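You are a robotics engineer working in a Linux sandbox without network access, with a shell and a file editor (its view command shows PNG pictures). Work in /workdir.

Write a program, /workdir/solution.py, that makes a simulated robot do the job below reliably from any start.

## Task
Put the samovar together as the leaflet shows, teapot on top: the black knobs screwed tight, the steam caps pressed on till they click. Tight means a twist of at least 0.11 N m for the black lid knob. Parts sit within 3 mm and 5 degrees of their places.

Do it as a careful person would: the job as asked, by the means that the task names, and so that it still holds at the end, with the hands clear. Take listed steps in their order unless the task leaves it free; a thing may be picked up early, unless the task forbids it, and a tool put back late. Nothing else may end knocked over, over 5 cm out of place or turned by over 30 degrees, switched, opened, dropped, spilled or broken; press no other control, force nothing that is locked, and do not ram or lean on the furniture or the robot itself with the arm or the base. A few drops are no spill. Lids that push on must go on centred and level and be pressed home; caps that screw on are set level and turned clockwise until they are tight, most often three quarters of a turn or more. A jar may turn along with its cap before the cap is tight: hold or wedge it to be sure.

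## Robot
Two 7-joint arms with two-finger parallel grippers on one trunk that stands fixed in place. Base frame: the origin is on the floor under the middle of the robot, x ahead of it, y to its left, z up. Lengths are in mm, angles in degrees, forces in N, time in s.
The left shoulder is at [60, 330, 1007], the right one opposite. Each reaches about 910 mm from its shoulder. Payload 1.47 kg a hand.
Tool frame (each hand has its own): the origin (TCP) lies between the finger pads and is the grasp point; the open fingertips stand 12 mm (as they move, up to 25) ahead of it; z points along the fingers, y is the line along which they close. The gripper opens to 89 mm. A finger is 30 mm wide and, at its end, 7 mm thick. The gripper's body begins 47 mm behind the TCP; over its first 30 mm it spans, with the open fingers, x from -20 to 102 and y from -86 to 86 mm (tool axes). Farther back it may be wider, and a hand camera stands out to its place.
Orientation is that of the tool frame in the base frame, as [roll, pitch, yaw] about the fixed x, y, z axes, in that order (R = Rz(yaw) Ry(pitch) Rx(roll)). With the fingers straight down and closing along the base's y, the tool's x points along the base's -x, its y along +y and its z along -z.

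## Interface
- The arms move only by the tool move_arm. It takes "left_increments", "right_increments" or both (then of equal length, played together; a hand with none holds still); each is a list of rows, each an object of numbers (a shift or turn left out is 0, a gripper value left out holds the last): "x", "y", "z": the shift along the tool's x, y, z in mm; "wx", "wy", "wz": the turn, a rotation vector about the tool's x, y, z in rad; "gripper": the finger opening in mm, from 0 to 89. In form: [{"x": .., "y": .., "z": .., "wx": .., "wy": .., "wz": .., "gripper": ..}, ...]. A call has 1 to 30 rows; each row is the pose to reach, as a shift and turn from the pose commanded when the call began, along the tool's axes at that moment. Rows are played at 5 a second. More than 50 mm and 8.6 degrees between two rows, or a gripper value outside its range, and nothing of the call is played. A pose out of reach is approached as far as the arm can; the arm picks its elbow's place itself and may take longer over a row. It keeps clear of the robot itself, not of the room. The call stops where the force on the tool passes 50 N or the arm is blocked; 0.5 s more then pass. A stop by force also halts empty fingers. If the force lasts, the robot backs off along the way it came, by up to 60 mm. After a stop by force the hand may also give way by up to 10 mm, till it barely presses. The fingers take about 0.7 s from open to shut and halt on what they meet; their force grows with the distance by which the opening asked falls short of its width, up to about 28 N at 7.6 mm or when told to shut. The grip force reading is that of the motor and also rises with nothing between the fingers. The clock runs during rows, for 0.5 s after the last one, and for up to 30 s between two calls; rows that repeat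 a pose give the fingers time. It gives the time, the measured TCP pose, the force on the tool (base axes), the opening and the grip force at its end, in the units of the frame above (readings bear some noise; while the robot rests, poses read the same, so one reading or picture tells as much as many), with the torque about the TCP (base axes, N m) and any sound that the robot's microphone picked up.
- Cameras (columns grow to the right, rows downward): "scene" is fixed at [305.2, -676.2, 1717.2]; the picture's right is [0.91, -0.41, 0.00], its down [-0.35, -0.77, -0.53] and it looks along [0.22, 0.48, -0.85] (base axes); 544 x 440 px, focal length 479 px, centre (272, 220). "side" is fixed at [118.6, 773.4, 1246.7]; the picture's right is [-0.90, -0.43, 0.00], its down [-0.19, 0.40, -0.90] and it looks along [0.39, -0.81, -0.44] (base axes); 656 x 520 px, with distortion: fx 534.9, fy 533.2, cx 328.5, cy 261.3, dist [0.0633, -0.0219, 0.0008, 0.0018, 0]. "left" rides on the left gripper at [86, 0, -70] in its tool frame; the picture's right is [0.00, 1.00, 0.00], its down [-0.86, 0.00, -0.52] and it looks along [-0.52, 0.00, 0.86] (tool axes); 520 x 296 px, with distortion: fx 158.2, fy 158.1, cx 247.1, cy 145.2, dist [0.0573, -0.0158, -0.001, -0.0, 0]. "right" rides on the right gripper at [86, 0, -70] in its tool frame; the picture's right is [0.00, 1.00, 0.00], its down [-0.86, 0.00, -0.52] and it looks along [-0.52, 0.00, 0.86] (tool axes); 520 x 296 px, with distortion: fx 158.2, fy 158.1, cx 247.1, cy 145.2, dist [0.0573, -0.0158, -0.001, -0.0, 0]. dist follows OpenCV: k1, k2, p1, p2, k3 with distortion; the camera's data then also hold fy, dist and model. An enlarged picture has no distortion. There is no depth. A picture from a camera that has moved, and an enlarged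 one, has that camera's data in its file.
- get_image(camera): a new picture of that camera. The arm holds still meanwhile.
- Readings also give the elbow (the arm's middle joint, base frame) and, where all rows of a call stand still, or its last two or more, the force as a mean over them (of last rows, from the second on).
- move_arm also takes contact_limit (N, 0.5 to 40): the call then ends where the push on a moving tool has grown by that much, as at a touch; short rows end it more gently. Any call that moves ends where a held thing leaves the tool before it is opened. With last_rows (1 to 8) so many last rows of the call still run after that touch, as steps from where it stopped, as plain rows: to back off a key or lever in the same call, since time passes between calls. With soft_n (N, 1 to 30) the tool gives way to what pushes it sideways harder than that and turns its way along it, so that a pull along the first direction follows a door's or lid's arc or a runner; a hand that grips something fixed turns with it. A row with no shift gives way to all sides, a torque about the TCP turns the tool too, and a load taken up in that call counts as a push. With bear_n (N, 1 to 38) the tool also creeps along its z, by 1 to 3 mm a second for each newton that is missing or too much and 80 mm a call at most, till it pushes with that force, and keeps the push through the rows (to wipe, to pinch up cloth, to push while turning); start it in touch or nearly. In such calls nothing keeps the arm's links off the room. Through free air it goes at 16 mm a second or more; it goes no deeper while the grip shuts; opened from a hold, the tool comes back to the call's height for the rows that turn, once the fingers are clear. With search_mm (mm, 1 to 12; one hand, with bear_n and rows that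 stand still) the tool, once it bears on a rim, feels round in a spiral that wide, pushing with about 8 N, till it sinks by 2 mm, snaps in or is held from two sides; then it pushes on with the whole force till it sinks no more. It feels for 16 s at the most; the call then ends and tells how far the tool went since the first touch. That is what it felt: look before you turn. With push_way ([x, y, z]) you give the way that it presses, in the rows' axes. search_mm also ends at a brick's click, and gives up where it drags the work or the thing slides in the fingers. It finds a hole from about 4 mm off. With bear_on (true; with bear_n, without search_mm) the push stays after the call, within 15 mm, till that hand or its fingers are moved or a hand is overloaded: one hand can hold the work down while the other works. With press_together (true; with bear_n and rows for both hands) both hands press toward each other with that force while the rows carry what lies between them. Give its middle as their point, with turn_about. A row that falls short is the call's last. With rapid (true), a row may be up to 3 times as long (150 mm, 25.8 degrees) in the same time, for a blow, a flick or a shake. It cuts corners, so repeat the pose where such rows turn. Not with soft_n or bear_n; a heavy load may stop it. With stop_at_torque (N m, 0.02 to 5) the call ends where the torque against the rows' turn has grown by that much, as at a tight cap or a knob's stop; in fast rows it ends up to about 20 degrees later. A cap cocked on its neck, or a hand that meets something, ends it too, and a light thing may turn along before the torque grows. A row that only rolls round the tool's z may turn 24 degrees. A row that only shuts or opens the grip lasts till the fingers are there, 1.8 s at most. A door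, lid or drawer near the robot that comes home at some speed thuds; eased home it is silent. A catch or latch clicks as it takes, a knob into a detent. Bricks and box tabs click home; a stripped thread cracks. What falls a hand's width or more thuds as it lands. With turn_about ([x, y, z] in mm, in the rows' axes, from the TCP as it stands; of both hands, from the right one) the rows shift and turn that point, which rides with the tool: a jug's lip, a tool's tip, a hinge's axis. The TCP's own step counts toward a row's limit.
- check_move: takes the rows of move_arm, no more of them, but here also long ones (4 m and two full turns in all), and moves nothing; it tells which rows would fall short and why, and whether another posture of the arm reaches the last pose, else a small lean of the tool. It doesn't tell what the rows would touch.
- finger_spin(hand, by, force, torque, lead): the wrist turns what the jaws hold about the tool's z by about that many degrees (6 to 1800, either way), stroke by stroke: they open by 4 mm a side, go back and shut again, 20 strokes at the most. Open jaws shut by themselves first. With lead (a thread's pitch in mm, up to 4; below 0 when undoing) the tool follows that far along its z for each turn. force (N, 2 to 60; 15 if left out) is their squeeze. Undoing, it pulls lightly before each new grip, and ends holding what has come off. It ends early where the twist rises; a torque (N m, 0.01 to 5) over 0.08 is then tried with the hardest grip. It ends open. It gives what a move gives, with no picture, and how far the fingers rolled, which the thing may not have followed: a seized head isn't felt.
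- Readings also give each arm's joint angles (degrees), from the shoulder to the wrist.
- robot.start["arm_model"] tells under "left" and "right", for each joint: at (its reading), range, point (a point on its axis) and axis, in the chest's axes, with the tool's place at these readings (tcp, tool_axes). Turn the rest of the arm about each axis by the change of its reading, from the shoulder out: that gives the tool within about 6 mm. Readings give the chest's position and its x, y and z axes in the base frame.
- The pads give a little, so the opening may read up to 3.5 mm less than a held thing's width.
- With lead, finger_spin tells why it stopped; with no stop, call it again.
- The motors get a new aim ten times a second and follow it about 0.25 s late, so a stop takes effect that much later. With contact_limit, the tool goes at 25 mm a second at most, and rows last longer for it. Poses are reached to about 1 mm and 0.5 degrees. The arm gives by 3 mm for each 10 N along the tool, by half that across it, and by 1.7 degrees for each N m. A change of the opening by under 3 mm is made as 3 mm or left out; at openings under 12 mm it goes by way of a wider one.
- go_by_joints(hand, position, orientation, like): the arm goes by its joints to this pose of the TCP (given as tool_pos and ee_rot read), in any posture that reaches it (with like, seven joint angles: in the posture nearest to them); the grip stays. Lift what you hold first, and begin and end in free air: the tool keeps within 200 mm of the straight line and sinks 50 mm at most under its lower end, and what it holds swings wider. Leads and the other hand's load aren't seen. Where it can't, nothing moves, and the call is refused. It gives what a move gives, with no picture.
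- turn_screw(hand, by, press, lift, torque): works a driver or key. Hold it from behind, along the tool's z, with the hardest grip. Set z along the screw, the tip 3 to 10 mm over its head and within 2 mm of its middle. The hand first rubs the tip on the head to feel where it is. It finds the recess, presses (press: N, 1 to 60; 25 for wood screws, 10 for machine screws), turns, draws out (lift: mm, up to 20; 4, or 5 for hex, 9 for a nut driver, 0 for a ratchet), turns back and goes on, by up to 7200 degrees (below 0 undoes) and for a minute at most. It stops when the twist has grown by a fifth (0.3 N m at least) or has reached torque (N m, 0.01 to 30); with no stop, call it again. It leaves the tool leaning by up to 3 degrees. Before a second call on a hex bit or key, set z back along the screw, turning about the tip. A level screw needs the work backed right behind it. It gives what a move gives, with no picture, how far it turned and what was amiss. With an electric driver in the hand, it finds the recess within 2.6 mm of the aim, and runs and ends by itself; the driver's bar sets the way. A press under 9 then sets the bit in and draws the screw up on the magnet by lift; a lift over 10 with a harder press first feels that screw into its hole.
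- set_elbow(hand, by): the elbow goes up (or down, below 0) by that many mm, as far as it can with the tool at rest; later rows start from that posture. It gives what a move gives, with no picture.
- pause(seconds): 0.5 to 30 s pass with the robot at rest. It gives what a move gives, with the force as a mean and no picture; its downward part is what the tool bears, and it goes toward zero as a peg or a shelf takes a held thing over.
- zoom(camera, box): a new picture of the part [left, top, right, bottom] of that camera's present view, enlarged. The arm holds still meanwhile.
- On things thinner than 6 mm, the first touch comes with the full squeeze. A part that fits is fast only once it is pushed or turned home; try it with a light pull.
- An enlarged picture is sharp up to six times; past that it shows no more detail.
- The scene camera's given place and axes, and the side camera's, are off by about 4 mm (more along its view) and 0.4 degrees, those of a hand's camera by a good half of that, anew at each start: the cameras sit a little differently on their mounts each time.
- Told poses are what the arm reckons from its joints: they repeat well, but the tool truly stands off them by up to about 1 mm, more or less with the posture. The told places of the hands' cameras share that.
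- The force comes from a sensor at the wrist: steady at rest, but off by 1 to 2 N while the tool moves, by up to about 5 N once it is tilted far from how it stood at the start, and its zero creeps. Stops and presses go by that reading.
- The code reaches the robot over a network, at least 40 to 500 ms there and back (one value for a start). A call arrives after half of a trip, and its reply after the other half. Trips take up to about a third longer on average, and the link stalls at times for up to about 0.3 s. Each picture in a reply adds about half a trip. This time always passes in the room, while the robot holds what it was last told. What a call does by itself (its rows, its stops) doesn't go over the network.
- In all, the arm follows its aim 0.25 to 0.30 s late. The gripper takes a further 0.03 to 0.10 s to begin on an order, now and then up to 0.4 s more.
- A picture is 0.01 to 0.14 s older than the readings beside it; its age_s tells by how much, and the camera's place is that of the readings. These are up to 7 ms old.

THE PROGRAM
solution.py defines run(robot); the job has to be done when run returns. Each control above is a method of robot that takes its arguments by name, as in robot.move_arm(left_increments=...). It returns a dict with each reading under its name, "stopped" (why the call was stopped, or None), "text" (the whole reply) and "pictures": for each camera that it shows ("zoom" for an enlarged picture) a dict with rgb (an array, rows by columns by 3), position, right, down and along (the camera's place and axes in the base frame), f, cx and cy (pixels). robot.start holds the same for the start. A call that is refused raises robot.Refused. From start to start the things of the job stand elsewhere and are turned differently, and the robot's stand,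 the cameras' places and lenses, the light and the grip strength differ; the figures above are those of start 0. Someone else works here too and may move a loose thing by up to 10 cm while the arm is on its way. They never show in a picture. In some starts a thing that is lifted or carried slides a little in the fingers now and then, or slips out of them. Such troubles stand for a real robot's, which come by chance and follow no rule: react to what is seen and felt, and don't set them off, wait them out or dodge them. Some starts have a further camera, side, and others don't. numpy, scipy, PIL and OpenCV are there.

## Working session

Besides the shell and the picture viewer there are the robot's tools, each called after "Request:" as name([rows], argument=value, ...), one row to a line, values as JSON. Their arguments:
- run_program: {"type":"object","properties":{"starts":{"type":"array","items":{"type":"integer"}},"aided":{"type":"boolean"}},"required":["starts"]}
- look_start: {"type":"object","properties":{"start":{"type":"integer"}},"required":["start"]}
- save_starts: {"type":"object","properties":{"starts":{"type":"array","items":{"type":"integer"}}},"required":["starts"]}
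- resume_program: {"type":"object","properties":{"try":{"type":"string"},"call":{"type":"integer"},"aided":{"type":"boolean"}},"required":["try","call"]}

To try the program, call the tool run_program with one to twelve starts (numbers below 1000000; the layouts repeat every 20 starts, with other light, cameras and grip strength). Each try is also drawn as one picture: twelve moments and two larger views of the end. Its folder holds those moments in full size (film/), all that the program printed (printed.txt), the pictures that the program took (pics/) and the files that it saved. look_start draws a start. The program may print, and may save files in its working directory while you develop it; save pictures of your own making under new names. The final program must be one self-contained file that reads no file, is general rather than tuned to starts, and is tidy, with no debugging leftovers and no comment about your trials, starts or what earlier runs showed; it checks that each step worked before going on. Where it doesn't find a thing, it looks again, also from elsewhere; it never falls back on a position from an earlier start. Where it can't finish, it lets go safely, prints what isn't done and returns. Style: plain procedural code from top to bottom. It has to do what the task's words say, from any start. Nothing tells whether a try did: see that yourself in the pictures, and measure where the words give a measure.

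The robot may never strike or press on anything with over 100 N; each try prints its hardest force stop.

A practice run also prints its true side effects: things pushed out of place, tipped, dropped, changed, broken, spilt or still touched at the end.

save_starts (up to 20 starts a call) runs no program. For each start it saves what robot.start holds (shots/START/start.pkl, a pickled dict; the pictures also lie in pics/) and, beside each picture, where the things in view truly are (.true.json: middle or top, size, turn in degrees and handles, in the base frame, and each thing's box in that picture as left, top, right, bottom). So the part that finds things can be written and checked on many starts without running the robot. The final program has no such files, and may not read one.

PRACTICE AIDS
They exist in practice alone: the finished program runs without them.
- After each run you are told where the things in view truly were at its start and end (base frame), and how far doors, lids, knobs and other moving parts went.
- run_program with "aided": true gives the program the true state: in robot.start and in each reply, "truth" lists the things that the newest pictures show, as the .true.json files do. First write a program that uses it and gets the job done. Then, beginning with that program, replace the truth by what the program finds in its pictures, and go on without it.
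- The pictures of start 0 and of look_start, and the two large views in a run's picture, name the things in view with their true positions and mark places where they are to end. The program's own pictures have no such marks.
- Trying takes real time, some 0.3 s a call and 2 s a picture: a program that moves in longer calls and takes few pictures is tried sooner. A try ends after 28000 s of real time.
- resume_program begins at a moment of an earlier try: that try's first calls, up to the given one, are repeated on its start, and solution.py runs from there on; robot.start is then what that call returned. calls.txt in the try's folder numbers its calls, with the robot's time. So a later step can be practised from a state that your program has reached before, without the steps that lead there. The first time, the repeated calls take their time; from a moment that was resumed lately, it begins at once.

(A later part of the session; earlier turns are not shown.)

```bash
cd /workdir && cat dev/d_arm.py
```

```text
# ---------------------------------------------------------------- the arms

TABLE_HEIGHT = 740.0
AHEAD, UP = np.array([1.0, 0.0, 0.0]), np.array([0.0, 0.0, 1.0])
UPPER_ARM, FOREARM, WRIST_OFFSET, HAND_LENGTH = 297.7, 351.2, 76.0, 247.0
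SHORTEST, LONGEST = 215.0, 638.0
WIDEST = 89.0
EASY_JOINTS = [-50, -25, 0, 115, 0, 88, 0]

cell = SimpleNamespace()


class Trouble(Exception):
    """A step did not go as planned."""


def downward(azimuth, tilt=0.0):
    """The fingers down, the camera toward the azimuth; a positive tilt raises the camera."""
    return turn(z=azimuth) @ turn(x=180) @ turn(y=tilt)


def fingertip(opening):
    return float(np.interp(opening, [0, 15, 30, 50, 70, 89], [24.5, 25.6, 25.2, 23.0, 18.8, 12.4]))


def note(reply):
    for hand, arm in cell.arms.items():
        arm.pose = shift(*reply[hand + "_tool_pos"])
        arm.pose[:3, :3] = Rotation.from_euler("xyz", reply[hand + "_ee_rot"], degrees=True).as_matrix()
        arm.opening, arm.joints = reply[hand + "_opening"], np.array(reply[hand + "_joint angles"], float)
        arm.force = np.array(reply.get(hand + "_mean force", reply[hand + "_contact_force"]), float)
        arm.torque = np.array(reply[hand + "_torque"], float)
    cell.heard += str(reply.get("heard") or "")
    return reply


def order(control, **arguments):
    try:
        return note(getattr(cell.robot, control)(**arguments))
    except cell.robot.Refused as refusal:
        raise Trouble(f"the robot refused a move: {refusal}") from None


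def between(start, end, stride=40.0, angle=8.0):
    step = difference(start, end)
    count = max(1, int(np.ceil(max(length(step[:3]) / stride, length(step[3:]) / angle))))
    return [moved(start, step * (index + 1) / count) for index in range(count)]


def play(arm, corners, stride=40.0, opening=None, **options):
    """Send the tool straight from pose to pose, until something stops it. Gives the last reply."""
    poses = [pose for start, end in zip([arm.aim] + corners, corners) for pose in between(start, end, stride)]
    for first in range(0, len(poses), 20):
        rows = []
        for pose in poses[first:first + 20]:
            step = difference(np.eye(4), inverse(arm.aim) @ pose)
            rows.append(dict(zip(("x", "y", "z", "wx", "wy", "wz"), np.r_[step[:3], np.radians(step[3:])].tolist())))
            if opening is not None:
                rows[-1]["gripper"] = float(opening)
        reply = order("move_arm", **{arm.hand + "_increments": rows}, **options)
        miss = difference(pose, arm.pose)
        if reply["stopped"] or abs(miss).max() > 15:
            arm.aim = arm.pose
            break
        if "contact_limit" in options:
            arm.aim = pose
        else:
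            arm.aim = moved(pose, 0.4 * miss) if abs(miss).max() < 1.2 else arm.pose
    return reply


def glide(arm, *corners, **options):
    """A move through free air."""
    reply = play(arm, [*corners, corners[-1]], **options)
    if not reply["stopped"] and 1.5 < abs(difference(corners[-1], arm.pose)).max() < 15:
        reply = play(arm, [corners[-1]] * 2)
    if reply["stopped"]:
        raise Trouble(reply["stopped"].split(";")[0])
    if abs(difference(corners[-1], arm.pose)).max() > 4:
        arm.shunned.append(corners[-1])
        raise Trouble(f"the {arm.hand} hand fell short")


def fingers(arm, opening):
    order("move_arm", **{arm.hand + "_increments": [{"gripper": float(min(opening, WIDEST))}]})


# ---------------------------------------------------------------- reach and room

def posture(arm, pose):
    """The wrist's distance from the shoulder, its roll and bend, and places along the wrist and forearm."""
    axis = pose[:3, 2]
    flange = pose[:3, 3] - HAND_LENGTH * axis
    side = flange - arm.shoulder - ((flange - arm.shoulder) @ axis) * axis
    side /= length(side)
    wrist = flange - WRIST_OFFSET * side
    span = length(wrist - arm.shoulder)
    way = (wrist - arm.shoulder) / span
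    rise = (UP - way[2] * way) / length(UP - way[2] * way)
    along = (UPPER_ARM ** 2 - FOREARM ** 2 + span ** 2) / (2 * span)
    elbow = arm.shoulder + along * way + np.sqrt(max(UPPER_ARM ** 2 - along ** 2, 0)) * rise
    roll = np.degrees(np.arccos(np.clip(side @ pose[:3, 0], -1, 1)))
    bend = np.degrees(np.arctan2((wrist - elbow) @ side, (wrist - elbow) @ axis))
    return span, roll, bend, np.vstack([flange, np.linspace(wrist, elbow, 8)])


def body_gap(arm, joints):
    """How far places along an arm are from the other arm's shoulder."""
    return np.linalg.norm(joints - arm.shoulder * (1, -1, 1), axis=1).min() - 200


def strain(arm, pose):
    """What a pose costs the arm: nothing in the middle of its range, endless outside it."""
    span, roll, bend, joints = posture(arm, pose)
    if not SHORTEST <= span <= LONGEST or roll > 163 or bend < 5 or pose[0, 3] < 170 or body_gap(arm, joints) < 20:
        return np.inf
    across = -arm.side * pose[1, 3]
    failed = any(length(pose[:3, 3] - other[:3, 3]) < 50 and abs(pose - other)[:3, :3].max() < 0.35
                 for other in arm.shunned)
    return (max(span - 570, 290 - span, 0) / 12 + max(roll - 130, 0) / 6 + max(35 - bend, 0) / 5
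            + max(across - 100, 0) / 15 + max(80 - body_gap(arm, joints), 0) / 6 + 30 * failed)


def hand_boxes(opening):
    """The gripper in the tool frame, as boxes (x, y and z from and to) and how far each is rounded out."""
    tip, half = fingertip(opening), opening / 2
    finger = [(-15, 15, half, half + 7, tip - 40, tip, 0),
              (-8, 8, half + 7, half + 12, tip - 40, tip - 9, 0),
              (-18, 18, half + 2, half + 24, tip - 56, tip - 38, 0),
              (-8, 8, 12, min(88, half + 54), -92, tip - 52, 0)]
    body = [(-24, 24, -56, 56, -80, -47, 0), (-38, 38, -45, 45, -155, -80, 0), (-57, -30, -20, 20, -120, -80, 0),
            (38, 85, -20, 20, -130, -90, 0), (93, 93, -12, 12, -85, -85, 20), (0, 0, 0, 0, -255, -190, 45)]
    return np.array(finger + [(a, b, -d, -c, *rest) for a, b, c, d, *rest in finger] + body, float)


def box_gap(pose, boxes, balls):
    """How far the boxes at a pose are from the nearest of the balls (x, y, z, radius), up to 30 mm."""
    low, high, rounding = boxes[:, 0:6:2], boxes[:, 1:6:2], boxes[:, 6]
    local = (balls[:, :3] - pose[:3, 3]) @ pose[:3, :3]
    near = ((local > low.min(0) - 50) & (local < high.max(0) + 50)).all(1)
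    beyond = np.maximum(low - local[near, None], local[near, None] - high)
    gaps = np.linalg.norm(beyond.clip(0), axis=2) + beyond.max(2).clip(None, 0) - rounding - balls[near, 3:]
    return gaps.min(initial=30.0)


def extent(pose, boxes, way):
    """How far along a direction the boxes at a pose reach."""
    local = way @ pose[:3, :3]
    return way @ pose[:3, 3] + (np.maximum(boxes[:, 0:6:2] * local, boxes[:, 1:6:2] * local).sum(1) + boxes[:, 6]).max()


def over_table(point, margin=0.0):
    return bool(((point[:2] > cell.top[0] + margin) & (point[:2] < cell.top[1] - margin)).all())


def table_gap(pose, boxes):
    """How far the boxes are from the table's top and from the wall behind it."""
    return min(-extent(pose, boxes, -UP) - cell.table, cell.top[1, 0] + 15 - extent(pose, boxes, AHEAD))


def part_box(name):
    return np.r_[np.column_stack([CLOUDS[name].min(0), CLOUDS[name].max(0)]).ravel(), 0][None]


def balls_of(name, pose, radius=0.0):
    return np.column_stack([place(pose, CLOUDS[name]), np.full(len(CLOUDS[name]), radius)])


def others(*without):
    return [thing for thing in cell.things if thing.pose is not None and all(thing is not each for each in without)]


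def fitted(name):
    return next(thing for thing in cell.things if thing.name == name and thing.fitted)


def scenery(*without):
    """Small balls all over what stands about; larger ones where its place is known less well."""
    balls = [balls_of(thing.name, thing.pose, 0 if thing.fitted else 6) for thing in others(*without)]
    return np.vstack(balls + [np.zeros((1, 4))])


def arm_gap(arm, pose, opening, balls):
    joints = posture(arm, pose)[3]
    tall = balls[balls[:, 2] > joints[:, 2].min() - 100]
    forearm = np.linalg.norm(tall[:, None, :3] - joints, axis=2).min(initial=200) - 62
    return min(box_gap(pose, hand_boxes(opening), balls), forearm, body_gap(arm, joints))


def free_gap(arm, pose, opening, balls):
    """How far the arm and its load are from the table and the balls."""
    gaps = [arm_gap(arm, pose, opening, balls), table_gap(pose, hand_boxes(opening))]
    if arm.load:
        box = part_box(arm.load.name)
        gaps += [box_gap(pose @ arm.hold, box, balls), table_gap(pose @ arm.hold, box)]
        gaps += [] if over_table(pose[:3, 3], 20) else [10]
    return min(gaps)


# ---------------------------------------------------------------- travelling

# Steps aside at the ends of a route: back along the tool, outward, round the shoulder and up.
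SIDESTEPS = ((0, 0, 0, 0), (45, 0, 0, 35), (0, -70, 0, 10), (0, 0, 9, 10), (0, 0, -9, 10), (0, 60, 0, 10),
             (60, 0, 0, 0), (0, 0, 3.5, 5), (0, 0, -3.5, 5))


def to_polar(arm, pose):
    """Distance and heading from the shoulder, height, and the tool's spin and lean as seen from there."""
    offset = pose[:3, 3] - arm.shoulder
    local = turn(z=-bearing(offset)) @ pose @ turn(x=180)
    swing = np.cross(UP, local[:3, 2])
    swing *= lean(local) / max(length(swing), 1e-9)
    return np.r_[length(offset[:2]), bearing(offset), pose[2, 3], bearing((turn(*-swing) @ local)[:3, 0]), swing[:2]]


def from_polar(arm, values):
    """The pose for such values, drawn in or pushed out to where the arm reaches."""
    distance, heading, height, spin = values[:4]
    for _ in range(6):
        pose = (shift(*arm.shoulder[:2], height) @ turn(z=heading) @ shift(x=distance) @ turn(*values[4:])
                @ downward(spin))
        span = posture(arm, pose)[0]
        if SHORTEST <= span <= LONGEST:
            break
        distance += np.clip(span, SHORTEST + 2, LONGEST - 2) - span
    return pose


def routes(arm, goal, sidesteps):
    """Ways to a goal round the shoulder, with a step aside at each end: the low ones first, then higher ones and
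    ones nearer the robot."""
    ends = np.array([to_polar(arm, pose) for pose in (arm.pose, goal)])
    aside = np.array([to_polar(arm, backed(pose, back)) + (*step, 0, 0, 0)
                      for pose, (back, *step) in zip((arm.pose, goal), sidesteps)])
    roll = arm.joints[6] * arm.side
    ends[0, 3] = roll + wrap(ends[0, 3] - roll)
    aside[:, 3] = ends[:, 3] + wrap(aside[:, 3] - ends[:, 3])
    lowest = aside[:, 2].min()
    for height in [lowest] + [level for level in cell.table + np.arange(110, 520, 45) if level > lowest + 15]:
        for distance in (np.inf, 480, 340):
            over = [np.r_[end[:2], max(end[2], height), end[3:]] for end in aside]
            near = [np.r_[min(end[0], distance), end[1:]] for end in over]
            corners = [ends[0], aside[0], over[0], *near, over[1], aside[1], ends[1]]
            poses = []
            for start, end in zip(corners, corners[1:]):
                step = end - start
                far = length([step[0], np.radians(step[1]) * max(start[0], end[0]), step[2]])
                count = int(np.ceil(max(far / 32, length([step[1] + step[3], *step[4:]]) / 7) - 0.01))
                poses += [from_polar(arm, start + step * (index + 1) / count) for index in range(count)]
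            yield poses[:-1] + [goal]


def free_route(arm, goal, opening):
    """The first route that keeps well clear of everything, or else the one that keeps clearest."""
    def gap_at(pose):
        key = pose.round(2).tobytes()
        if key not in known:
            known[key] = free_gap(arm, pose, opening, balls) if posture(arm, pose)[0] < LONGEST + 3 else -np.inf
        return known[key]

    balls, known = scenery(arm.load), {}
    wanted = min(25, *(free_gap(arm, end, opening, balls) - 1 for end in (arm.pose, goal)))
    best, best_gap = None, min(wanted, 4) - 3
    for sidesteps in sorted(product(SIDESTEPS, repeat=2), key=lambda pair: sum(map(any, pair))):
        for poses in routes(arm, goal, sidesteps):
            gap = wanted
            for pose in poses[:-1]:
                gap = min(gap, gap_at(pose))
                if gap <= best_gap:
                    break
            if gap > best_gap:
                best, best_gap = poses, gap
            if gap == wanted:
                return best
        if best_gap >= min(wanted - 2, 9):
            break
    if best is None:
        arm.shunned.append(goal)
        raise Trouble(f"there is no free way for the {arm.hand} hand")
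    return best


def travel(arm, goal, opening=None):
    """Bring the tool to a pose; the other arm makes room first."""
    if cell.working and cell.working is not arm:
        park(cell.working)
    cell.working, arm.way_out = arm, None
    glide(arm, *free_route(arm, goal, max(arm.opening, opening or 0)), opening=opening)


def wound(arm):
    return abs(arm.joints[2]) > 40


def unwind(arm):
    """Set the elbow upright again. Tells whether the arm found a way."""
    angles = Rotation.from_matrix(arm.pose[:3, :3]).as_euler("xyz", degrees=True)
    try:
        order("go_by_joints", hand=arm.hand, position=arm.pose[:3, 3].tolist(), orientation=angles.tolist(),
              like=EASY_JOINTS)
    except Trouble:
        return False
    arm.aim = arm.pose
    return True


def park(arm):
    """Take the hand out to the side, with the arm in an easy posture."""
    for distance, heading in ((380, 50), (440, 40), (400, 60)):
        travel(arm, from_polar(arm, np.array([distance, heading * arm.side, cell.table + 360, 0, 0, 0])))
        if not wound(arm) or unwind(arm):
            break
    cell.working = None
```

```bash
cd /workdir && cat dev/e_find.py dev/f_look.py
```

```text
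# ---------------------------------------------------------------- finding things by their colours

# How much a pixel speaks for a material. The pixel is: hidden, table, shade, dark, light, yellow, red, brown, green.
EVIDENCE = {
    "brass": (0, -1, -0.2, -0.1, 0.0, 1.0, -0.2, -0.2, -0.3),
    "copper": (0, -1, 0.1, 0.0, -0.3, -0.5, 1.0, 0.4, -1.0),
    "brown": (0, -1, 0.0, 0.1, -0.2, -1.0, 0.2, 1.0, -1.0),
    "black": (0, -1, 0.5, 1.0, 0.2, -0.5, -1.0, -0.4, -0.5),
    "steel": (0, -0.5, 0.1, 0.3, 1.0, -0.5, -1.0, -0.5, -0.7),
    "green": (0, -1, 0.0, 0.0, 0.2, -0.7, -1.0, -1.0, 1.0),
    "paper": (0, -4, -2.0, 0.5, 1.0, 0.3, 0.3, 0.3, 0.3),
}
WEIGHTS = np.array(list(EVIDENCE.values()), np.float32)
SIZES = {name: float(np.prod(np.ptp(cloud, axis=0)) ** (1 / 3)) for name, cloud in CLOUDS.items()}


def skin(solids, spacing):
    """Points all over the solids, each with the number of its material."""
    points = [surface([item], spacing) for item in solids]
    return np.vstack(points), np.repeat([list(EVIDENCE).index(item["colour"]) for item in solids],
                                        [len(each) for each in points])


SKINS = {name: skin(solids, SIZES[name] / 16) for name, solids in SHAPES.items()}


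def tints(view):
    """Each pixel's brightness, redness and greenness, on a scale of ratios."""
    logs = np.log(cv2.GaussianBlur(view["rgb"].astype(np.float32), (0, 0), 0.8) + 6)
    return logs @ np.array([[1 / 3, 1, -0.5], [1 / 3, 0, 1], [1 / 3, -1, -0.5]], np.float32)


def table_grid(low, high, spacing):
    steps = [np.arange(start, end, spacing) for start, end in zip(low, high)]
    return np.stack(np.meshgrid(*steps, [cell.table]), -1)[:, :, 0]


def table_tint(views):
    """The tint of the blue table top in a camera's pictures."""
    grid, seen = table_grid((200, -600), (850, 600), 8).reshape(-1, 3), []
    for view in views:
        pixels, depth = project(view, grid)
        seen.append(sample(tints(view), pixels[in_picture(view, pixels) & (depth > 50)]))
    seen = np.vstack(seen)
    seen = seen[seen[:, 0] > np.percentile(seen[:, 0], 20)]
    bluest = np.median(seen[seen[:, 1] < np.percentile(seen[:, 1], 40)], axis=0)
    return np.median(seen[(abs(seen - bluest) < (0.4, 0.12, 0.05)).all(1)], axis=0)


def pixel_kinds(view):
    if "kinds" not in view:
        bright, red, green = np.moveaxis(tints(view) - view["arm"].tint, -1, 0)
        plain = (abs(red) < 0.17) & (abs(green) < 0.055)
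        tests = [plain & (bright > -0.45), plain, (green > 0.055) & (red < 0.3),
                 (red > 0.45) & (green > 0.045) | (red > 0.3) & (green > 0.09), (red > 0.75) & (green <= 0.045),
                 (red > 0.25) & (green < -0.04), bright < -0.35]
        view["kinds"] = np.select(tests, [1, 2, 8, 5, 6, 7, 3], 4).astype(np.uint8)
    return view["kinds"]


def measure_table(views):
    """Note how far the table top reaches."""
    grid = table_grid((0, -1000), (1200, 1000), 5)
    blue = np.zeros(grid.shape[:2], bool)
    for view in views:
        pixels, depth = project(view, grid)
        blue |= in_picture(view, pixels) & (depth > 50) & (sample(np.float32(pixel_kinds(view) == 1), pixels) > 0.9)
    patches = ndimage.label(ndimage.binary_opening(blue, iterations=3))[0]
    top = grid[patches == np.bincount(patches.ravel())[1:].argmax() + 1]
    cell.top = np.percentile(top[:, :2], [0.2, 99.8], axis=0)


def rays(view, pixels, height):
    """Where the rays through pixels meet a level."""
    local = np.concatenate([(pixels + 0.5 - (view["cx"], view["cy"])) / view["f"], np.ones_like(pixels[..., :1])], -1)
    ways, eye = local @ view["camera"][:3, :3].T, view["camera"][:3, 3]
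    return eye + ways * (height - eye[2]) / np.minimum(ways[..., 2:], -1e-3)


def unexplained(view, known):
    """The kinds of the pixels that show the table, or something on it that is not among the known things."""
    rows, columns = view["rgb"].shape[:2]
    spots = rays(view, np.stack(np.meshgrid(np.arange(columns), np.arange(rows)), -1), cell.table)[..., :2]
    covered = np.uint8(((spots < cell.top[0] + 4) | (spots > cell.top[1] - 4)).any(-1))
    for item in view["hand"] + [item for thing in known for item in posed(SHAPES[thing.name], thing.pose)]:
        pixels, depth = project(view, surface([item], 15))
        if (depth > 15).any():
            hull = cv2.convexHull(np.int32(pixels[depth > 15].clip(-5000, 5000)))
            cv2.fillConvexPoly(covered, hull, 1)
            cv2.polylines(covered, [hull], True, 1, 6)
    return pixel_kinds(view) * (1 - covered)


def agreement(scenes, name, pose, shifts):
    """For each shift of a thing, how much its pixels speak for it, and how many of them tell anything."""
    points, materials = place(pose, SKINS[name][0]), SKINS[name][1]
    total, count = np.zeros(len(shifts)), np.zeros(len(shifts))
    for view, kinds in scenes:
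        pixels, depth = project(view, points)
        if not in_picture(view, pixels).any() or depth.min() < 20:
            continue
        order = np.argsort(depth)
        cells = np.floor(pixels[order] * depth.mean() / view["f"] * 10 / SIZES[name]) @ (1, 4096)
        _, first, members = np.unique(cells, return_index=True, return_counts=True)
        front = order[first[members > 1]]
        spots = project(view, points[front] + shifts[:, None])[0]
        index = np.round(spots).astype(int).clip(0, np.array(kinds.shape[::-1]) - 1)
        seen = kinds[index[..., 1], index[..., 0]] * in_picture(view, spots)
        total += WEIGHTS[materials[front], seen].sum(1)
        count += (seen > 0).sum(1)
    return total, count


def likely_spots(scenes, name, height):
    """Places at a height over which a thing's colours show, the clearest first."""
    weights, found = WEIGHTS[np.unique(SKINS[name][1])].max(0).clip(-0.3), []
    for view, kinds in scenes:
        width = int(0.7 * SIZES[name] * view["f"] / (view["camera"][2, 3] - cell.table)) | 1
        image = cv2.blur(cv2.blur(weights[kinds], (width, width)), (width // 2 | 1, width // 2 | 1))
        peaks = np.argwhere((image == ndimage.maximum_filter(image, 2 * width)) & (image > 0.12))
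        found += [(image[row, column], rays(view, np.array([column, row]), height)) for row, column in peaks]
    spots = []
    for _, spot in sorted(found, key=lambda item: -item[0]):
        if over_table(spot) and all(length(spot - other) > 0.4 * SIZES[name] for other in spots):
            spots.append(spot)
    return spots[:7]


def resting(name, pose):
    """The pose raised or lowered until the thing touches the table."""
    return raised(pose, cell.table - place(pose, CLOUDS[name])[:, 2].min())


def rests(name):
    """The ways in which a thing can lie on a table, upright first. The tube is the same either way up."""
    cloud = CLOUDS[name] - CLOUDS[name].mean(0)
    azimuths = range(0, 360, 15) if SYMMETRY[name] < ROUND else [0]
    tilts = range(0, 91 if name == "tube" else 181, 2)
    poses = [[turn(y=tilt) @ turn(z=azimuth) for azimuth in azimuths] for tilt in tilts]
    heights = np.array([[-(cloud @ pose[2, :3]).min() for pose in row] for row in poses])
    found = [np.eye(4)]
    for row, column in np.argwhere(heights <= ndimage.minimum_filter(heights, (9, 5), mode=("nearest", "wrap"))):
        if all(poses[row][column][2] @ (other @ turn(z=360 / SYMMETRY[name] * half))[2] < 0.97
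               for other in found for half in (0, 1)):
            found.append(poses[row][column])
    return found


def shift_grid(reach, count):
    steps = np.linspace(-reach, reach, count)
    return np.stack(np.meshgrid(steps, steps, [0.0]), -1).reshape(-1, 3)


def best_placing(scenes, name, poses, reach):
    """Of the poses, each shifted about by up to reach, the one that the colours speak for most."""
    shifts = shift_grid(reach, 9)
    scores = np.array([agreement(scenes, name, pose, shifts)[0] for pose in poses])
    which, where = np.unravel_index(scores.argmax(), scores.shape)
    return scores.max(), shift(*shifts[where]) @ poses[which]


def steel_round(views, pose):
    """For each turn of the lid (every 2 degrees), how much steel shows where its studs would be. Glare tells nothing."""
    stud = surface(SHAPES["lid"][1:2], 2)
    spots = np.array([place(pose @ turn(z=angle), stud[stud[:, 2] > 13]) for angle in range(0, 360, 2)])
    steel = np.zeros(len(spots))
    for view in views:
        pixels = project(view, spots)[0]
        seen, red = in_picture(view, pixels, 2), sample(tints(view)[..., 1], pixels)
        if seen.mean() > 0.5:
            paler = np.percentile(red[seen], 70) - red
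            steel += (seen & (sample(view["rgb"], pixels).max(-1) < 245) & (paler > 0.5) & (paler < 1.2)).mean(1)
    return steel.reshape(2, -1).sum(0)


def stud_turn(views, pose):
    return pose @ turn(z=2 * steel_round(views, pose).argmax())


def lay_on_edges(views, name, pose, slack, known):
    """Fit a thing that rests on the table to its edges in some views. Gives its pose and the share of edges found."""
    middle = place(pose, CLOUDS[name].mean(0))
    views = [view for view in views if in_picture(view, project(view, place(pose, CLOUDS[name]))[0]).mean() > 0.3]
    cover = [item for thing in known for item in posed(SHAPES[thing.name], thing.pose)]
    upright = lean(pose) < 5
    freedom = (slack, slack, 0 if upright and SYMMETRY[name] == ROUND else 6, 0 if upright else 3)
    level = np.cross(UP, pose[:3, 2]) / max(length(pose[:2, 2]), 1e-6)

    def varied(values):
        return resting(name, shift(*middle + (*values[:2], 0)) @ turn(z=values[2]) @ turn(*level * values[3])
                       @ shift(*-middle) @ pose)

    values, share = adjust(views, SHAPES[name], lambda values: [varied(values)] * len(views), freedom, cover)
    return varied(values), share


def guesses(scenes, name, fallen):
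    """Poses of a thing that the colours speak for, the likeliest first; none is much like another."""
    size, centre, options = SIZES[name], CLOUDS[name].mean(0), []
    for spot in likely_spots(scenes, name, cell.table + min(HEIGHTS[name], size) / 2):
        near = [(view, kinds) for view, kinds in scenes if in_picture(view, project(view, spot)[0], -size / 2)]
        for rest in rests(name) if fallen else [np.eye(4)]:
            angles = range(0, 360 // SYMMETRY[name] if lean(rest) % 180 < 1 else 360, 15)
            angles = range(-20, 21, 10) if name == "leaflet" else angles
            for first in range(0, len(angles), 6):
                poses = [resting(name, shift(*spot) @ turn(z=angle) @ rest @ shift(*-centre))
                         for angle in angles[first:first + 6]]
                pose = best_placing(near, name, poses, 0.6 * size)[1]
                for reach in (0.15 * size, 8) if size > 100 else (0.12 * size,):
                    poses = [swung(pose, place(pose, centre), angle) for angle in (0, -4, 4, -8, 8)]
                    score, pose = best_placing(near, name, poses, reach)
                options.append((score, pose))
    kept = []
    for _, pose in sorted(options, key=lambda option: -option[0]):
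        axes = slice(2, 3) if SYMMETRY[name] == ROUND or name == "lid" else slice(0, 3)
        if all(length(pose[:3, 3] - other[:3, 3]) > size / 3 or abs(pose - other)[:3, axes].max() > 0.3
               for other in kept):
            kept.append(pose)
    return kept


def scenes_of(views, known):
    return [(view, unexplained(view, known)) for view in views]


def judge(scenes, name, pose, slack, known):
    """Fit a thing to some scenes. Gives its pose, and how well edges and colours bear it out: 0 if they do not."""
    pose, share = lay_on_edges([view for view, _ in scenes], name, pose, slack, known)
    total, count = agreement(scenes, name, pose, np.zeros((1, 3)))
    colour = total[0] / (count[0] + 15)
    return pose, (colour + share) * (colour > 0.15 and share > 0.35)


def find(name, views, known, fallen, hints):
    """A thing's pose on the table, among what the known things leave unexplained in the views; or None."""
    def best_of(poses):
        return max((judge(scenes, name, pose, SIZES[name] / 8, known) for pose in poses), key=lambda each: each[1])

    scenes = scenes_of(views, known)
    poses = hints + guesses(scenes, name, fallen)[:12 if fallen else 4]
    if not poses:
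        return None
    pose, merit = best_of(poses)
    if SIZES[name] > 100:
        pose, merit = best_of([pose @ shift(y=offset) for offset in (0, -8, 8, -16, 16)]
                              + [swung(pose, place(pose, CLOUDS[name].mean(0)), angle) for angle in (-4, 4)])
    if name == "teapot":
        pose, merit = best_of([pose, resting(name, pose @ turn(z=180))])
    if not merit:
        return None
    return stud_turn(views, pose) if name == "lid" else pose


# ---------------------------------------------------------------- looking

SPINS = (0, 45, -45)
# Each view of the boiler: the turn from the arm's heading, the slant, the distance and the tool's tilt.
BOILER_VIEWS = ((-145, 50, 230, -30), (-100, 5, 200, 30), (-50, 35, 230, -20), (0, 0, 200, 35), (45, 10, 290, 0),
                (95, 45, 230, -25), (140, 0, 200, 25))


def camera_pose(picture):
    pose = shift(*picture["position"])
    pose[:3, :3] = np.column_stack([picture["right"], picture["down"], picture["along"]])
    pose[:3, :3] = Rotation.from_matrix(pose[:3, :3]).as_matrix()
    return pose


def hand_solids(arm):
    return [block("grey", box[0:2], box[2:4], box[4:6], arm.pose) for box in hand_boxes(arm.opening)[:9]]


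def zoomed(arm, box):
    picture = cell.robot.zoom(camera=arm.hand, box=[int(round(edge)) for edge in box])["pictures"]["zoom"]
    return dict(picture, arm=arm, tool=arm.pose, camera=arm.pose @ arm.mount, hand=hand_solids(arm))


def look_at(arm, points, margin=12.0):
    """An enlarged picture from a hand's camera that takes in the points."""
    whole = dict(arm.lens, camera=arm.pose @ arm.mount)
    pixels, depth = project(whole, points)
    size = np.array(whole["rgb"].shape[1::-1], float)
    border = margin * whole["f"] / max(np.median(depth), 50)
    low, high = (pixels.min(0) - border).clip(0, size), (pixels.max(0) + border).clip(0, size)
    half = size / 2 * np.clip(((high - low) / size).max(), 1 / 6, 0.9)
    middle = ((low + high) / 2).clip(half, size - half)
    return zoomed(arm, (*(middle - half), *(middle + half)))


def screens(arm, *without):
    """What may stand between a hand's camera and the things that it looks at."""
    result = hand_solids(arm)
    for thing in others(*without):
        if not thing.missing:
            result += posed(SHAPES[thing.name], arm.pose @ arm.hold if thing is arm.load else thing.pose)
    return result


def viewpoint(point, azimuth, slant, distance, tilt=0.0):
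    """The tool pose whose camera sees a point from an azimuth, slanted off the vertical."""
    eye = shift(*point) @ turn(z=azimuth) @ turn(y=slant) @ shift(z=distance)
    return shift(*eye[:3, 3]) @ downward(azimuth, tilt) @ shift(-86, 0, 70)


def cheapest(options, further, patience=5):
    """Of (cost, item) pairs the best one, once further(item) -> (cost, result) is added."""
    best = np.inf, None
    for cost, item in sorted(options, key=lambda option: option[0]):
        if cost >= best[0] or patience == 0:
            break
        more, result = further(item)
        patience -= more < np.inf
        if cost + more < best[0]:
            best = cost + more, result
    return best


def overlook(arm, point, height, spin, slant=0):
    """Bring a hand's camera to look down on a point, about as asked. Tells whether there was room for that."""
    azimuth, balls, options = bearing(point - arm.shoulder) + spin, scenery(), []
    for rise, angle in product((0, 50, 100), range(-40, 36, 5)):
        pose = viewpoint(point, azimuth, angle, (height + rise) / np.cos(np.radians(angle)), 15 - angle)
        options.append((strain(arm, pose) + abs(abs(angle) - slant) / 6 + rise / 10, pose))
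    pose = cheapest(options, lambda pose: (0 if free_gap(arm, pose, WIDEST, balls) > 20 else np.inf, pose))[1]
    if pose is not None:
        travel(arm, pose, WIDEST)
    return pose is not None


def survey(spin):
    """Pictures of the whole table from above; each hand takes its own half."""
    views = []
    for arm in sorted(cell.arms.values(), key=lambda arm: arm is not cell.working):
        for back, out in ((445, 150), (145, 150), (220, 450), (445, 450)):
            point = np.array([cell.top[1, 0] - back, cell.top[:, 1].mean() + arm.side * out, cell.table])
            if overlook(arm, point, 430, spin, 15 if spin else 0):
                views.append(zoomed(arm, (arm.lens["cx"] - 147, 0, arm.lens["cx"] + 147, 167)))
    return views


def accounted(*without):
    return [thing for thing in others(*without) if not thing.missing]


def look_for(thing, views, fallen=False):
    """Find a thing in the views and note its pose; what is fitted to the boiler has gone along with that."""
    riders = [other for other in others() if thing is cell.boiler and other.fitted and other is not thing]
    hints = [] if thing.missing else [thing.pose]
    pose = find(thing.name, views, accounted(thing, *riders), fallen and thing.name in PARTS, hints)
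    thing.missing = pose is None
    if pose is not None:
        for rider in riders:
            rider.pose = pose @ inverse(thing.pose) @ rider.pose
        thing.pose = pose


def examine(thing, fallen):
    """Look at a part closely from two sides, to settle how it lies."""
    cloud = place(thing.pose, CLOUDS[thing.name])
    arm = cell.arms["left" if cloud[:, 1].mean() > 0 else "right"]
    views = [look_at(arm, cloud, 35) for spin in (-45, 45) if overlook(arm, cloud.mean(0), 200, spin, 30)]
    if views:
        look_for(thing, views, fallen)


def take_stock(views, fallen):
    """See whether the things on the table are where they were, and find those that are not."""
    for thing in accounted():
        if thing is cell.boiler or not (thing.fitted or thing.seated):
            known = accounted(thing)
            thing.missing = not judge(scenes_of(views, known), thing.name, thing.pose, 3, known)[1]
    sought = [thing for thing in cell.things if thing.missing]
    for thing in sought:
        look_for(thing, views, fallen)
    for thing in sought:
        if not thing.missing and thing.name in PARTS and (fallen or thing.name in ("lid", "teapot")):
            examine(thing, fallen)


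def search(spins=SPINS):
    """Look over the table, if need be from other sides too, until every thing is accounted for."""
    views = []
    for spin in spins:
        views += survey(spin)
        take_stock(views, True)
        if not any(thing.missing for thing in cell.things if thing.name in PARTS):
            return


def calibrate(arm):
    """Look at the boiler from all sides to learn how the hand's camera sits, and where the boiler is."""
    boiler, views, balls = cell.boiler, [], scenery()
    middle = place(boiler.pose, [0, 0, 165])
    heading = bearing(middle - arm.shoulder)
    for offset in (0, 15):
        for spin, slant, distance, tilt in BOILER_VIEWS:
            poses = [viewpoint(middle, heading + spin + offset, slant - lack, distance, tilt * scale + lack)
                     for scale in (1, 0.6, 0.2) for lack in (0, 12, -12, 24, -24, 36)]
            poses = [pose for pose in poses if strain(arm, pose) < 30 and free_gap(arm, pose, WIDEST, balls) > 20]
            if poses:
                travel(arm, poses[0], WIDEST)
                views.append(look_at(arm, place(boiler.pose, CLOUDS["boiler"][CLOUDS["boiler"][:, 2] > 60]), 5))
        correction, pose, share = fit_mount(views, boiler.pose)
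        if len(views) > 4 and share > 0.66:
            break
    if share < 0.45:
        raise Trouble(f"the {arm.hand} camera did not get a good look at the boiler")
    arm.mount, boiler.pose, cell.table = arm.mount @ correction, pose, pose[2, 3]


def get_bearings():
    """Find the table, the leaflet and the boiler, set the cameras right by the boiler, then find the parts."""
    views = [dict(arm.lens, arm=arm, camera=camera_pose(arm.lens)) for arm in cell.arms.values()]
    for view in views:
        view["arm"].tint = table_tint([view])
    measure_table(views)
    park(cell.arms["right"])
    views = []
    for spin in SPINS:
        views += survey(spin)
        for arm in cell.arms.values():
            arm.tint = table_tint([view for view in views if view["arm"] is arm])
        measure_table(views)
        for thing in cell.leaflet, cell.boiler:
            look_for(thing, views)
        if len(accounted()) == 2:
            break
    if cell.boiler.missing:
        raise Trouble("the boiler is not to be found")
    for arm in sorted(cell.arms.values(), key=lambda arm: arm is not cell.working):
        calibrate(arm)
    cell.leaflet.missing = True
    take_stock([dict(view, camera=view["tool"] @ view["arm"].mount) for view in views], False)
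    if any(thing.missing for thing in cell.things):
        search(SPINS[1:])
```

```bash
cd /workdir && cat dev/g_plan.py
```

```text
# ---------------------------------------------------------------- choosing a hand and a grip

TILTS = (0, 8, -8, 16, -16, 24, -24, 32, -32, 40)
STEEPEST = 61
LIFT = 45


def pinch(contact, width, depth, azimuths=(0,), tilts=TILTS, offset=0):
    """Where the pads take a part, how far apart, how much lower they reach, how the hand may stand, and how far
    from their middle they take it."""
    return SimpleNamespace(**locals())


def part(title, *pinches):
    """The last of the pinches also serves to stand the part up when it has fallen over."""
    return SimpleNamespace(**locals())


PARTS = {
    "plug": part("tap plug", pinch((0, 0, 47), 35.7, 12, (90,))),
    "pan": part("ash pan", pinch((54, 0, 9.6), 16.5, 7, (180,), (62,)),
                pinch((-8, 0, 11), 50.6, 7.5, (0, 180), (0, 12, -12, 24))),
    "tube": part("fire tube", pinch((0, 0, 132), 44, 18), pinch((0, 0, 110), 44, 0, tilts=())),
    "basket": part("charcoal basket", pinch((0, 0, 108), 42.6, 4.5)),
    "lid": part("samovar lid", pinch((0, 0, 23), 52, 9, range(0, 180, 15))),
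    "knob": part("lid knob", pinch((0, 0, 19), 23, 8, offset=7)),
    "cap": part("steam cap", pinch((0, 0, 8), 16, 5.5)),
    "crown": part("teapot crown", pinch((0, 0, 49), 85, 12), pinch((0, 0, 12), 52, 0, tilts=())),
    "teapot": part("teapot", pinch((0, 0, 59), 55, 5, range(0, 360, 15))),
    "strainer": part("tea strainer", pinch((0, 0, 40), 53, 4.5)),
    "teapot lid": part("teapot lid", pinch((0, 0, 22), 16, 7.5), pinch((0, 0, 8), 53, 0, tilts=())),
}


def alike(name, pose):
    """The poses in which a part looks as it does at this one."""
    count, ends = SYMMETRY[name], [pose]
    if name == "tube" and lean(pose) > 45:
        ends.append(pose @ shift(z=HEIGHTS[name]) @ turn(x=180))
    return [end @ turn(z=index * 360 / count) for end in ends for index in range(count)]


def upright_grip(name, spot, pose):
    """The tool's poses in a part's frame: at the part, drawn back from it, raised to look at it, and lifting it.
    Also how wide the fingers open to take it and to let it go, and the least that they may close to."""
    near = backed(pose, spot.depth + 14)
    over = raised(near, max(HEIGHTS[name] + 22 - place(near, [0, 0, fingertip(spot.width)])[2], 0))
    return SimpleNamespace(pose=pose, near=near, over=over, away=raised(pose, LIFT), contact=np.array(spot.contact),
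                           width=spot.width, wide=min(spot.width + 16, WIDEST), slack=min(spot.width + 7, WIDEST),
                           least=spot.width - 5)


def fallen_grip(name, contact, width, pose, least):
    """The same for a part that lies: the tool comes and goes along its own axis, with the fingers clear of it all."""
    near = backed(pose, width / 2 + 26)
    wide = min(2 * abs(place(inverse(pose), CLOUDS[name])[:, 1]).max() + 14, width + 40, WIDEST)
    return SimpleNamespace(pose=pose, near=near, over=backed(near, 20), away=backed(pose, LIFT),
                           contact=np.array(contact), width=width, wide=wide, slack=wide, least=least)


def keeps_off(name, grip):
    """Whether only the pads touch the part."""
    return all(box_gap(grip.pose, hand_boxes(grip.width + slack), balls_of(name, np.eye(4))) > gap
               for slack, gap in ((6, 1.5), (16, 3)))


def grips(name):
    """The ways to hold an upright part, each with its cost."""
    for spot in PARTS[name].pinches:
        for tilt, azimuth in product(spot.tilts, spot.azimuths):
            sine, cosine = abs(np.sin(np.radians(tilt))), np.cos(np.radians(tilt))
            inward = min(15, spot.depth / max(2 * sine, 1e-6))
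            along, overlap = np.sign(tilt) * (15 - inward) or spot.offset, (spot.depth - inward * sine) / cosine
            pose = shift(*spot.contact) @ downward(azimuth, tilt) @ shift(along, 0, overlap - fingertip(spot.width))
            grip = upright_grip(name, spot, pose)
            if keeps_off(name, grip):
                yield abs(tilt) / 5, grip


def slanted_grips(name, tilt):
    """The ways to hold a fallen part with the tool at an angle to its axis, each with its cost."""
    spot = PARTS[name].pinches[-1]
    for azimuth, along, overlap in product(spot.azimuths, (0, 5, 10, -5, -10), (12, 7, 4, 2.5)):
        pose = shift(*spot.contact) @ downward(azimuth, tilt) @ shift(-along, 0, overlap - fingertip(spot.width))
        grip = fallen_grip(name, spot.contact, spot.width, pose, spot.width - 5)
        if keeps_off(name, grip):
            yield abs(along) / 3 + 24 / overlap, grip


def rough_grips(thing):
    """The ways to pinch a fallen part just as it lies, each with its cost."""
    cloud, back = place(thing.pose, CLOUDS[thing.name]), inverse(thing.pose)
    for share, azimuth, tilt in product((0.5, 0.15, 0.85), range(0, 360, 15), (0, 20, -20, 40, -40, 55, 65)):
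        middle = place(thing.pose, (0, 0, share * HEIGHTS[thing.name]))
        tip = shift(*middle[:2], max(middle[2] - 12, cell.table + 3)) @ downward(azimuth, tilt)
        tip = tip @ shift(15 * np.sign(tilt))
        local = place(inverse(tip), cloud)
        held = local[(abs(local[:, 0]) < 15) & (local[:, 2] < 0), 1]
        if len(held) and np.ptp(held) < WIDEST - 10:
            width, pose = np.ptp(held), back @ tip @ shift(y=(held.min() + held.max()) / 2)
            grip = fallen_grip(thing.name, place(back, middle), width, backed(pose, fingertip(width)), 3)
            if keeps_off(thing.name, grip):
                yield abs(tilt) / 5 + width / 3 + abs(share - 0.5) * 30, grip


def drawn_out(goal, pose, distance):
    return shift(*(goal.way * distance)) @ pose


def peeking(goal, tool):
    """The tool moved on past a goal, so that its camera sees that behind a wide load."""
    return shift(*(-goal.peek * tool[:2, 0] / length(tool[:2, 0]))) @ tool


def crowding(arm, poses, opening, balls):
    """What it costs to have the hand so near to other things."""
    if min(table_gap(pose, hand_boxes(opening)) for pose in poses) < 1:
        return np.inf
    gap = 14
    for pose in poses:
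        gap = min(gap, arm_gap(arm, pose, opening, balls))
        if gap < 1:
            return np.inf
    return (14 - gap) ** 2 / 8


def start_stations(pose, grip):
    return [pose @ tool for tool in (grip.pose, grip.near, grip.over, grip.away)]


def end_stations(goal, pose, grip):
    way_in = [drawn_out(goal, pose, distance) @ grip.pose for distance in np.linspace(0, goal.entry + 15, 3)]
    return way_in + [pose @ grip.near, backed(pose @ grip.near, 25), peeking(goal, way_in[-1])]


def best_start(arm, poses, grip, balls):
    """Of the poses in which a part may be thought to stand the cheapest to take it in with a grip, after its cost."""
    options = [(max(strain(arm, tool) for tool in start_stations(pose, grip)), pose) for pose in poses]
    return cheapest(options, lambda pose: (crowding(arm, start_stations(pose, grip), grip.wide, balls), pose))


def best_end(arm, name, goal, poses, grip, balls):
    """Of a part's poses at a goal the cheapest to bring it to with a grip, after its cost."""
    def cost(pose):
        astray = 0 if goal.side is None else abs(wrap(bearing((pose @ grip.pose)[:3, 0]) - goal.side))
        return max(strain(arm, tool) for tool in end_stations(goal, pose, grip)) + (astray / 12) ** 2

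    def room(pose):
        if box_gap(drawn_out(goal, pose, goal.entry + 15), part_box(name), balls) < 5:
            return np.inf, pose
        return crowding(arm, end_stations(goal, pose, grip), grip.slack, balls), pose

    return cheapest([(cost(pose), pose) for pose in poses], room)


def ways_home(name, goal, balls):
    """The hands and grips that can bring a part to a goal, each with its cost and the part's pose there."""
    ways = []
    for cost, grip in grips(name):
        for arm in cell.arms.values():
            more, end = best_end(arm, name, goal, alike(name, goal.pose), grip, balls)
            if end is not None:
                ways.append((cost + more, SimpleNamespace(arm=arm, grip=grip, goal=goal, end=end)))
    return ways


def best_move(thing, pose, ways, balls):
    """The best of those ways for a thing that stands at a pose, or None."""
    def rate(way):
        cost, start = best_start(way.arm, alike(thing.name, pose), way.grip, balls)
        return cost, SimpleNamespace(thing=thing, start=start, **vars(way))

    return cheapest(ways, rate)[1]


def spot_goal(pose):
    return SimpleNamespace(host=None, pose=pose, entry=0, way=UP, side=None, peek=0)


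def free_spots(thing, facing, near, balls):
    """Poses on the table, turned like facing, with room round them; those next to a point come first."""
    low = balls[balls[:, 2] < cell.table + HEIGHTS[thing.name] + 60]
    taken = cKDTree(low[:, :2])
    grid = np.stack(np.meshgrid(np.arange(-300, 301, 20), np.arange(-400, 401, 20)), -1).reshape(-1, 2)
    tried = []
    for spot in near[:2] + grid[np.argsort(np.linalg.norm(grid, axis=1))]:
        pose = shift(*spot, cell.table) @ turn(z=bearing(facing[:3, 0]))
        foot = place(pose, CLOUDS[thing.name][::7])[:, :2]
        if (all(length(spot - other) > 25 for other in tried) and over_table(spot, 45)
                and taken.query(foot)[0].min() > 24 and taken.query(spot)[0] > 30):
            tried.append(spot)
            yield pose


def moves_home(thing, goal, balls):
    """The move that takes a thing to its goal, or two with a stop on the table between them, or none."""
    ways = ways_home(thing.name, goal, balls)
    direct = best_move(thing, thing.pose, ways, balls)
    if direct or not ways:
        return [direct] if direct else []
    for spot in islice(free_spots(thing, goal.pose, drawn_out(goal, goal.pose, goal.entry + 30)[:3, 3], balls), 40):
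        second = best_move(thing, spot, ways, balls)
        first = second and best_move(thing, thing.pose, ways_home(thing.name, spot_goal(spot), balls), balls)
        if first:
            return [first, second]
    return []


def room_left(moves, balls):
    """How far the balls are from the hands and their loads at the ends of such moves."""
    gaps = []
    for move in moves:
        tools = start_stations(move.start, move.grip) + end_stations(move.goal, move.end, move.grip)
        gaps += [arm_gap(move.arm, tool, move.grip.wide, balls) for tool in tools]
        gaps += [box_gap(tool @ inverse(move.grip.pose), part_box(move.thing.name), balls) for tool in tools[4:7]]
    return min(gaps)


def handy_spots(arm, thing, balls):
    """Free spots on the table; first those at an easy distance from the shoulder, toward the thing."""
    heading = bearing(thing.pose[:3, 3] - arm.shoulder)
    return free_spots(thing, np.eye(4), place(shift(*arm.shoulder) @ turn(z=heading), (430, 0, 0)), balls)


def laid_at(name, spot, attitude):
    return resting(name, shift(*spot[:3, 3] - place(attitude, CLOUDS[name].mean(0))) @ attitude)


def turning_move(thing, lying, arm, grip, tilt, balls):
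    """A move that takes a fallen part with a grip and puts it down with the tool at a tilt, after its cost."""
    cost, start = best_start(arm, alike(thing.name, lying), grip, balls)
    if start is None:
        return np.inf, None
    goal, poses, balls = spot_goal(None), [], scenery(thing)
    for spot, azimuth in product(islice(handy_spots(arm, thing, balls), 30), range(0, 360, 30)):
        pose = laid_at(thing.name, spot, downward(azimuth, tilt) @ inverse(grip.pose))
        drop = max(2 - table_gap(pose @ grip.pose, hand_boxes(grip.width)), 0)
        if drop < 14:
            poses.append(raised(pose, drop))
    more, end = best_end(arm, thing.name, goal, poses, grip, balls)
    if end is None:
        return np.inf, None
    drop = end[2, 3] - resting(thing.name, end)[2, 3]
    return cost + more + drop, SimpleNamespace(arm=arm, thing=thing, grip=grip, goal=goal, start=start, end=end)


def tipping_angle(name):
    """How far a part can lean and still fall back on its foot."""
    cloud = CLOUDS[name] - CLOUDS[name].mean(0)
    heights = [-place(turn(x=angle), cloud)[:, 2].min() for angle in range(100)]
    return int(np.argmax(np.diff(heights, append=0) < 0))


def standing_move(thing, lying, balls):
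    """The best move that stands a lying part up or lays an upturned one on its side, or None."""
    slope, steady, options = lean(lying), 0.6 * tipping_angle(thing.name), []
    for tilt in slope + np.array([-34, -29, -22, -12, 0, 15]):
        left = max(tilt - STEEPEST, 0)
        if left < steady or slope > 120:
            penalty = 12 * left / steady if left < steady else 40 + abs(left - 90) / 3
            options += [(penalty + cost, (arm, grip, tilt - left))
                        for cost, grip in slanted_grips(thing.name, tilt) for arm in cell.arms.values()]
    return cheapest(options, lambda choice: turning_move(thing, lying, *choice, balls))[1]


def righting(thing, balls):
    """The move that stands a fallen part up, else one that lays it where that can be done, or none."""
    def carry(choice):
        arm, grip = choice
        cost, end = best_end(arm, thing.name, goal, [goal.pose], grip, scenery(thing))
        return cost, SimpleNamespace(arm=arm, thing=thing, grip=grip, goal=goal, start=thing.pose, end=end)

    move = standing_move(thing, thing.pose, balls)
    if move:
        return [move]
    options = [(cost + best_start(arm, [thing.pose], grip, balls)[0], (arm, grip))
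               for cost, grip in rough_grips(thing) for arm in cell.arms.values()]
    cost, (arm, _) = min(options, key=lambda option: option[0], default=(np.inf, (None, None)))
    spots = islice(handy_spots(arm, thing, scenery(thing)), 0, 120, 3) if cost < np.inf else ()
    for spot, angle in product(spots, (0, 70, -70)):
        angle += bearing(spot[:3, 3] - arm.shoulder) - bearing(thing.pose[:3, 2])
        goal = spot_goal(laid_at(thing.name, spot, turn(z=angle) @ thing.pose))
        move = cheapest(options, carry)[1]
        if move and standing_move(thing, goal.pose, scenery(thing)):
            return [move]
    return []


def move_aside(thing, moves):
    """The move that takes a thing out of the way of those moves, or none."""
    balls = scenery(thing)
    if lean(thing.pose) > 10:
        return righting(thing, balls)
    spots = (spot for spot in free_spots(thing, thing.pose, thing.pose[:3, 3], balls)
             if room_left(moves, balls_of(thing.name, spot)) > 28)
    for spot in islice(spots, 12):
        move = best_move(thing, thing.pose, ways_home(thing.name, spot_goal(spot), balls), balls)
        if move:
            return [move]
    return []


def next_move(thing, goal):
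    """What to move now so that a thing gets to its goal: itself, or another part that is in the way."""
    def plan(*ignored):
        balls = scenery(thing, *ignored)
        return righting(thing, balls) if lean(thing.pose) > 10 else moves_home(thing, goal, balls)

    moves = plan()
    if moves:
        return moves[0]
    movable = [other for other in others(thing) if other.name in PARTS and not other.fitted]
    moves = plan(*movable)
    gaps = [room_left(moves, balls_of(other.name, other.pose, 6)) if moves else np.inf for other in movable]
    for index in np.argsort(gaps):
        aside = gaps[index] < 20 and move_aside(movable[index], moves)
        if aside:
            return aside[0]
    raise Trouble("no hand can take it as it lies and bring it to its place")
```

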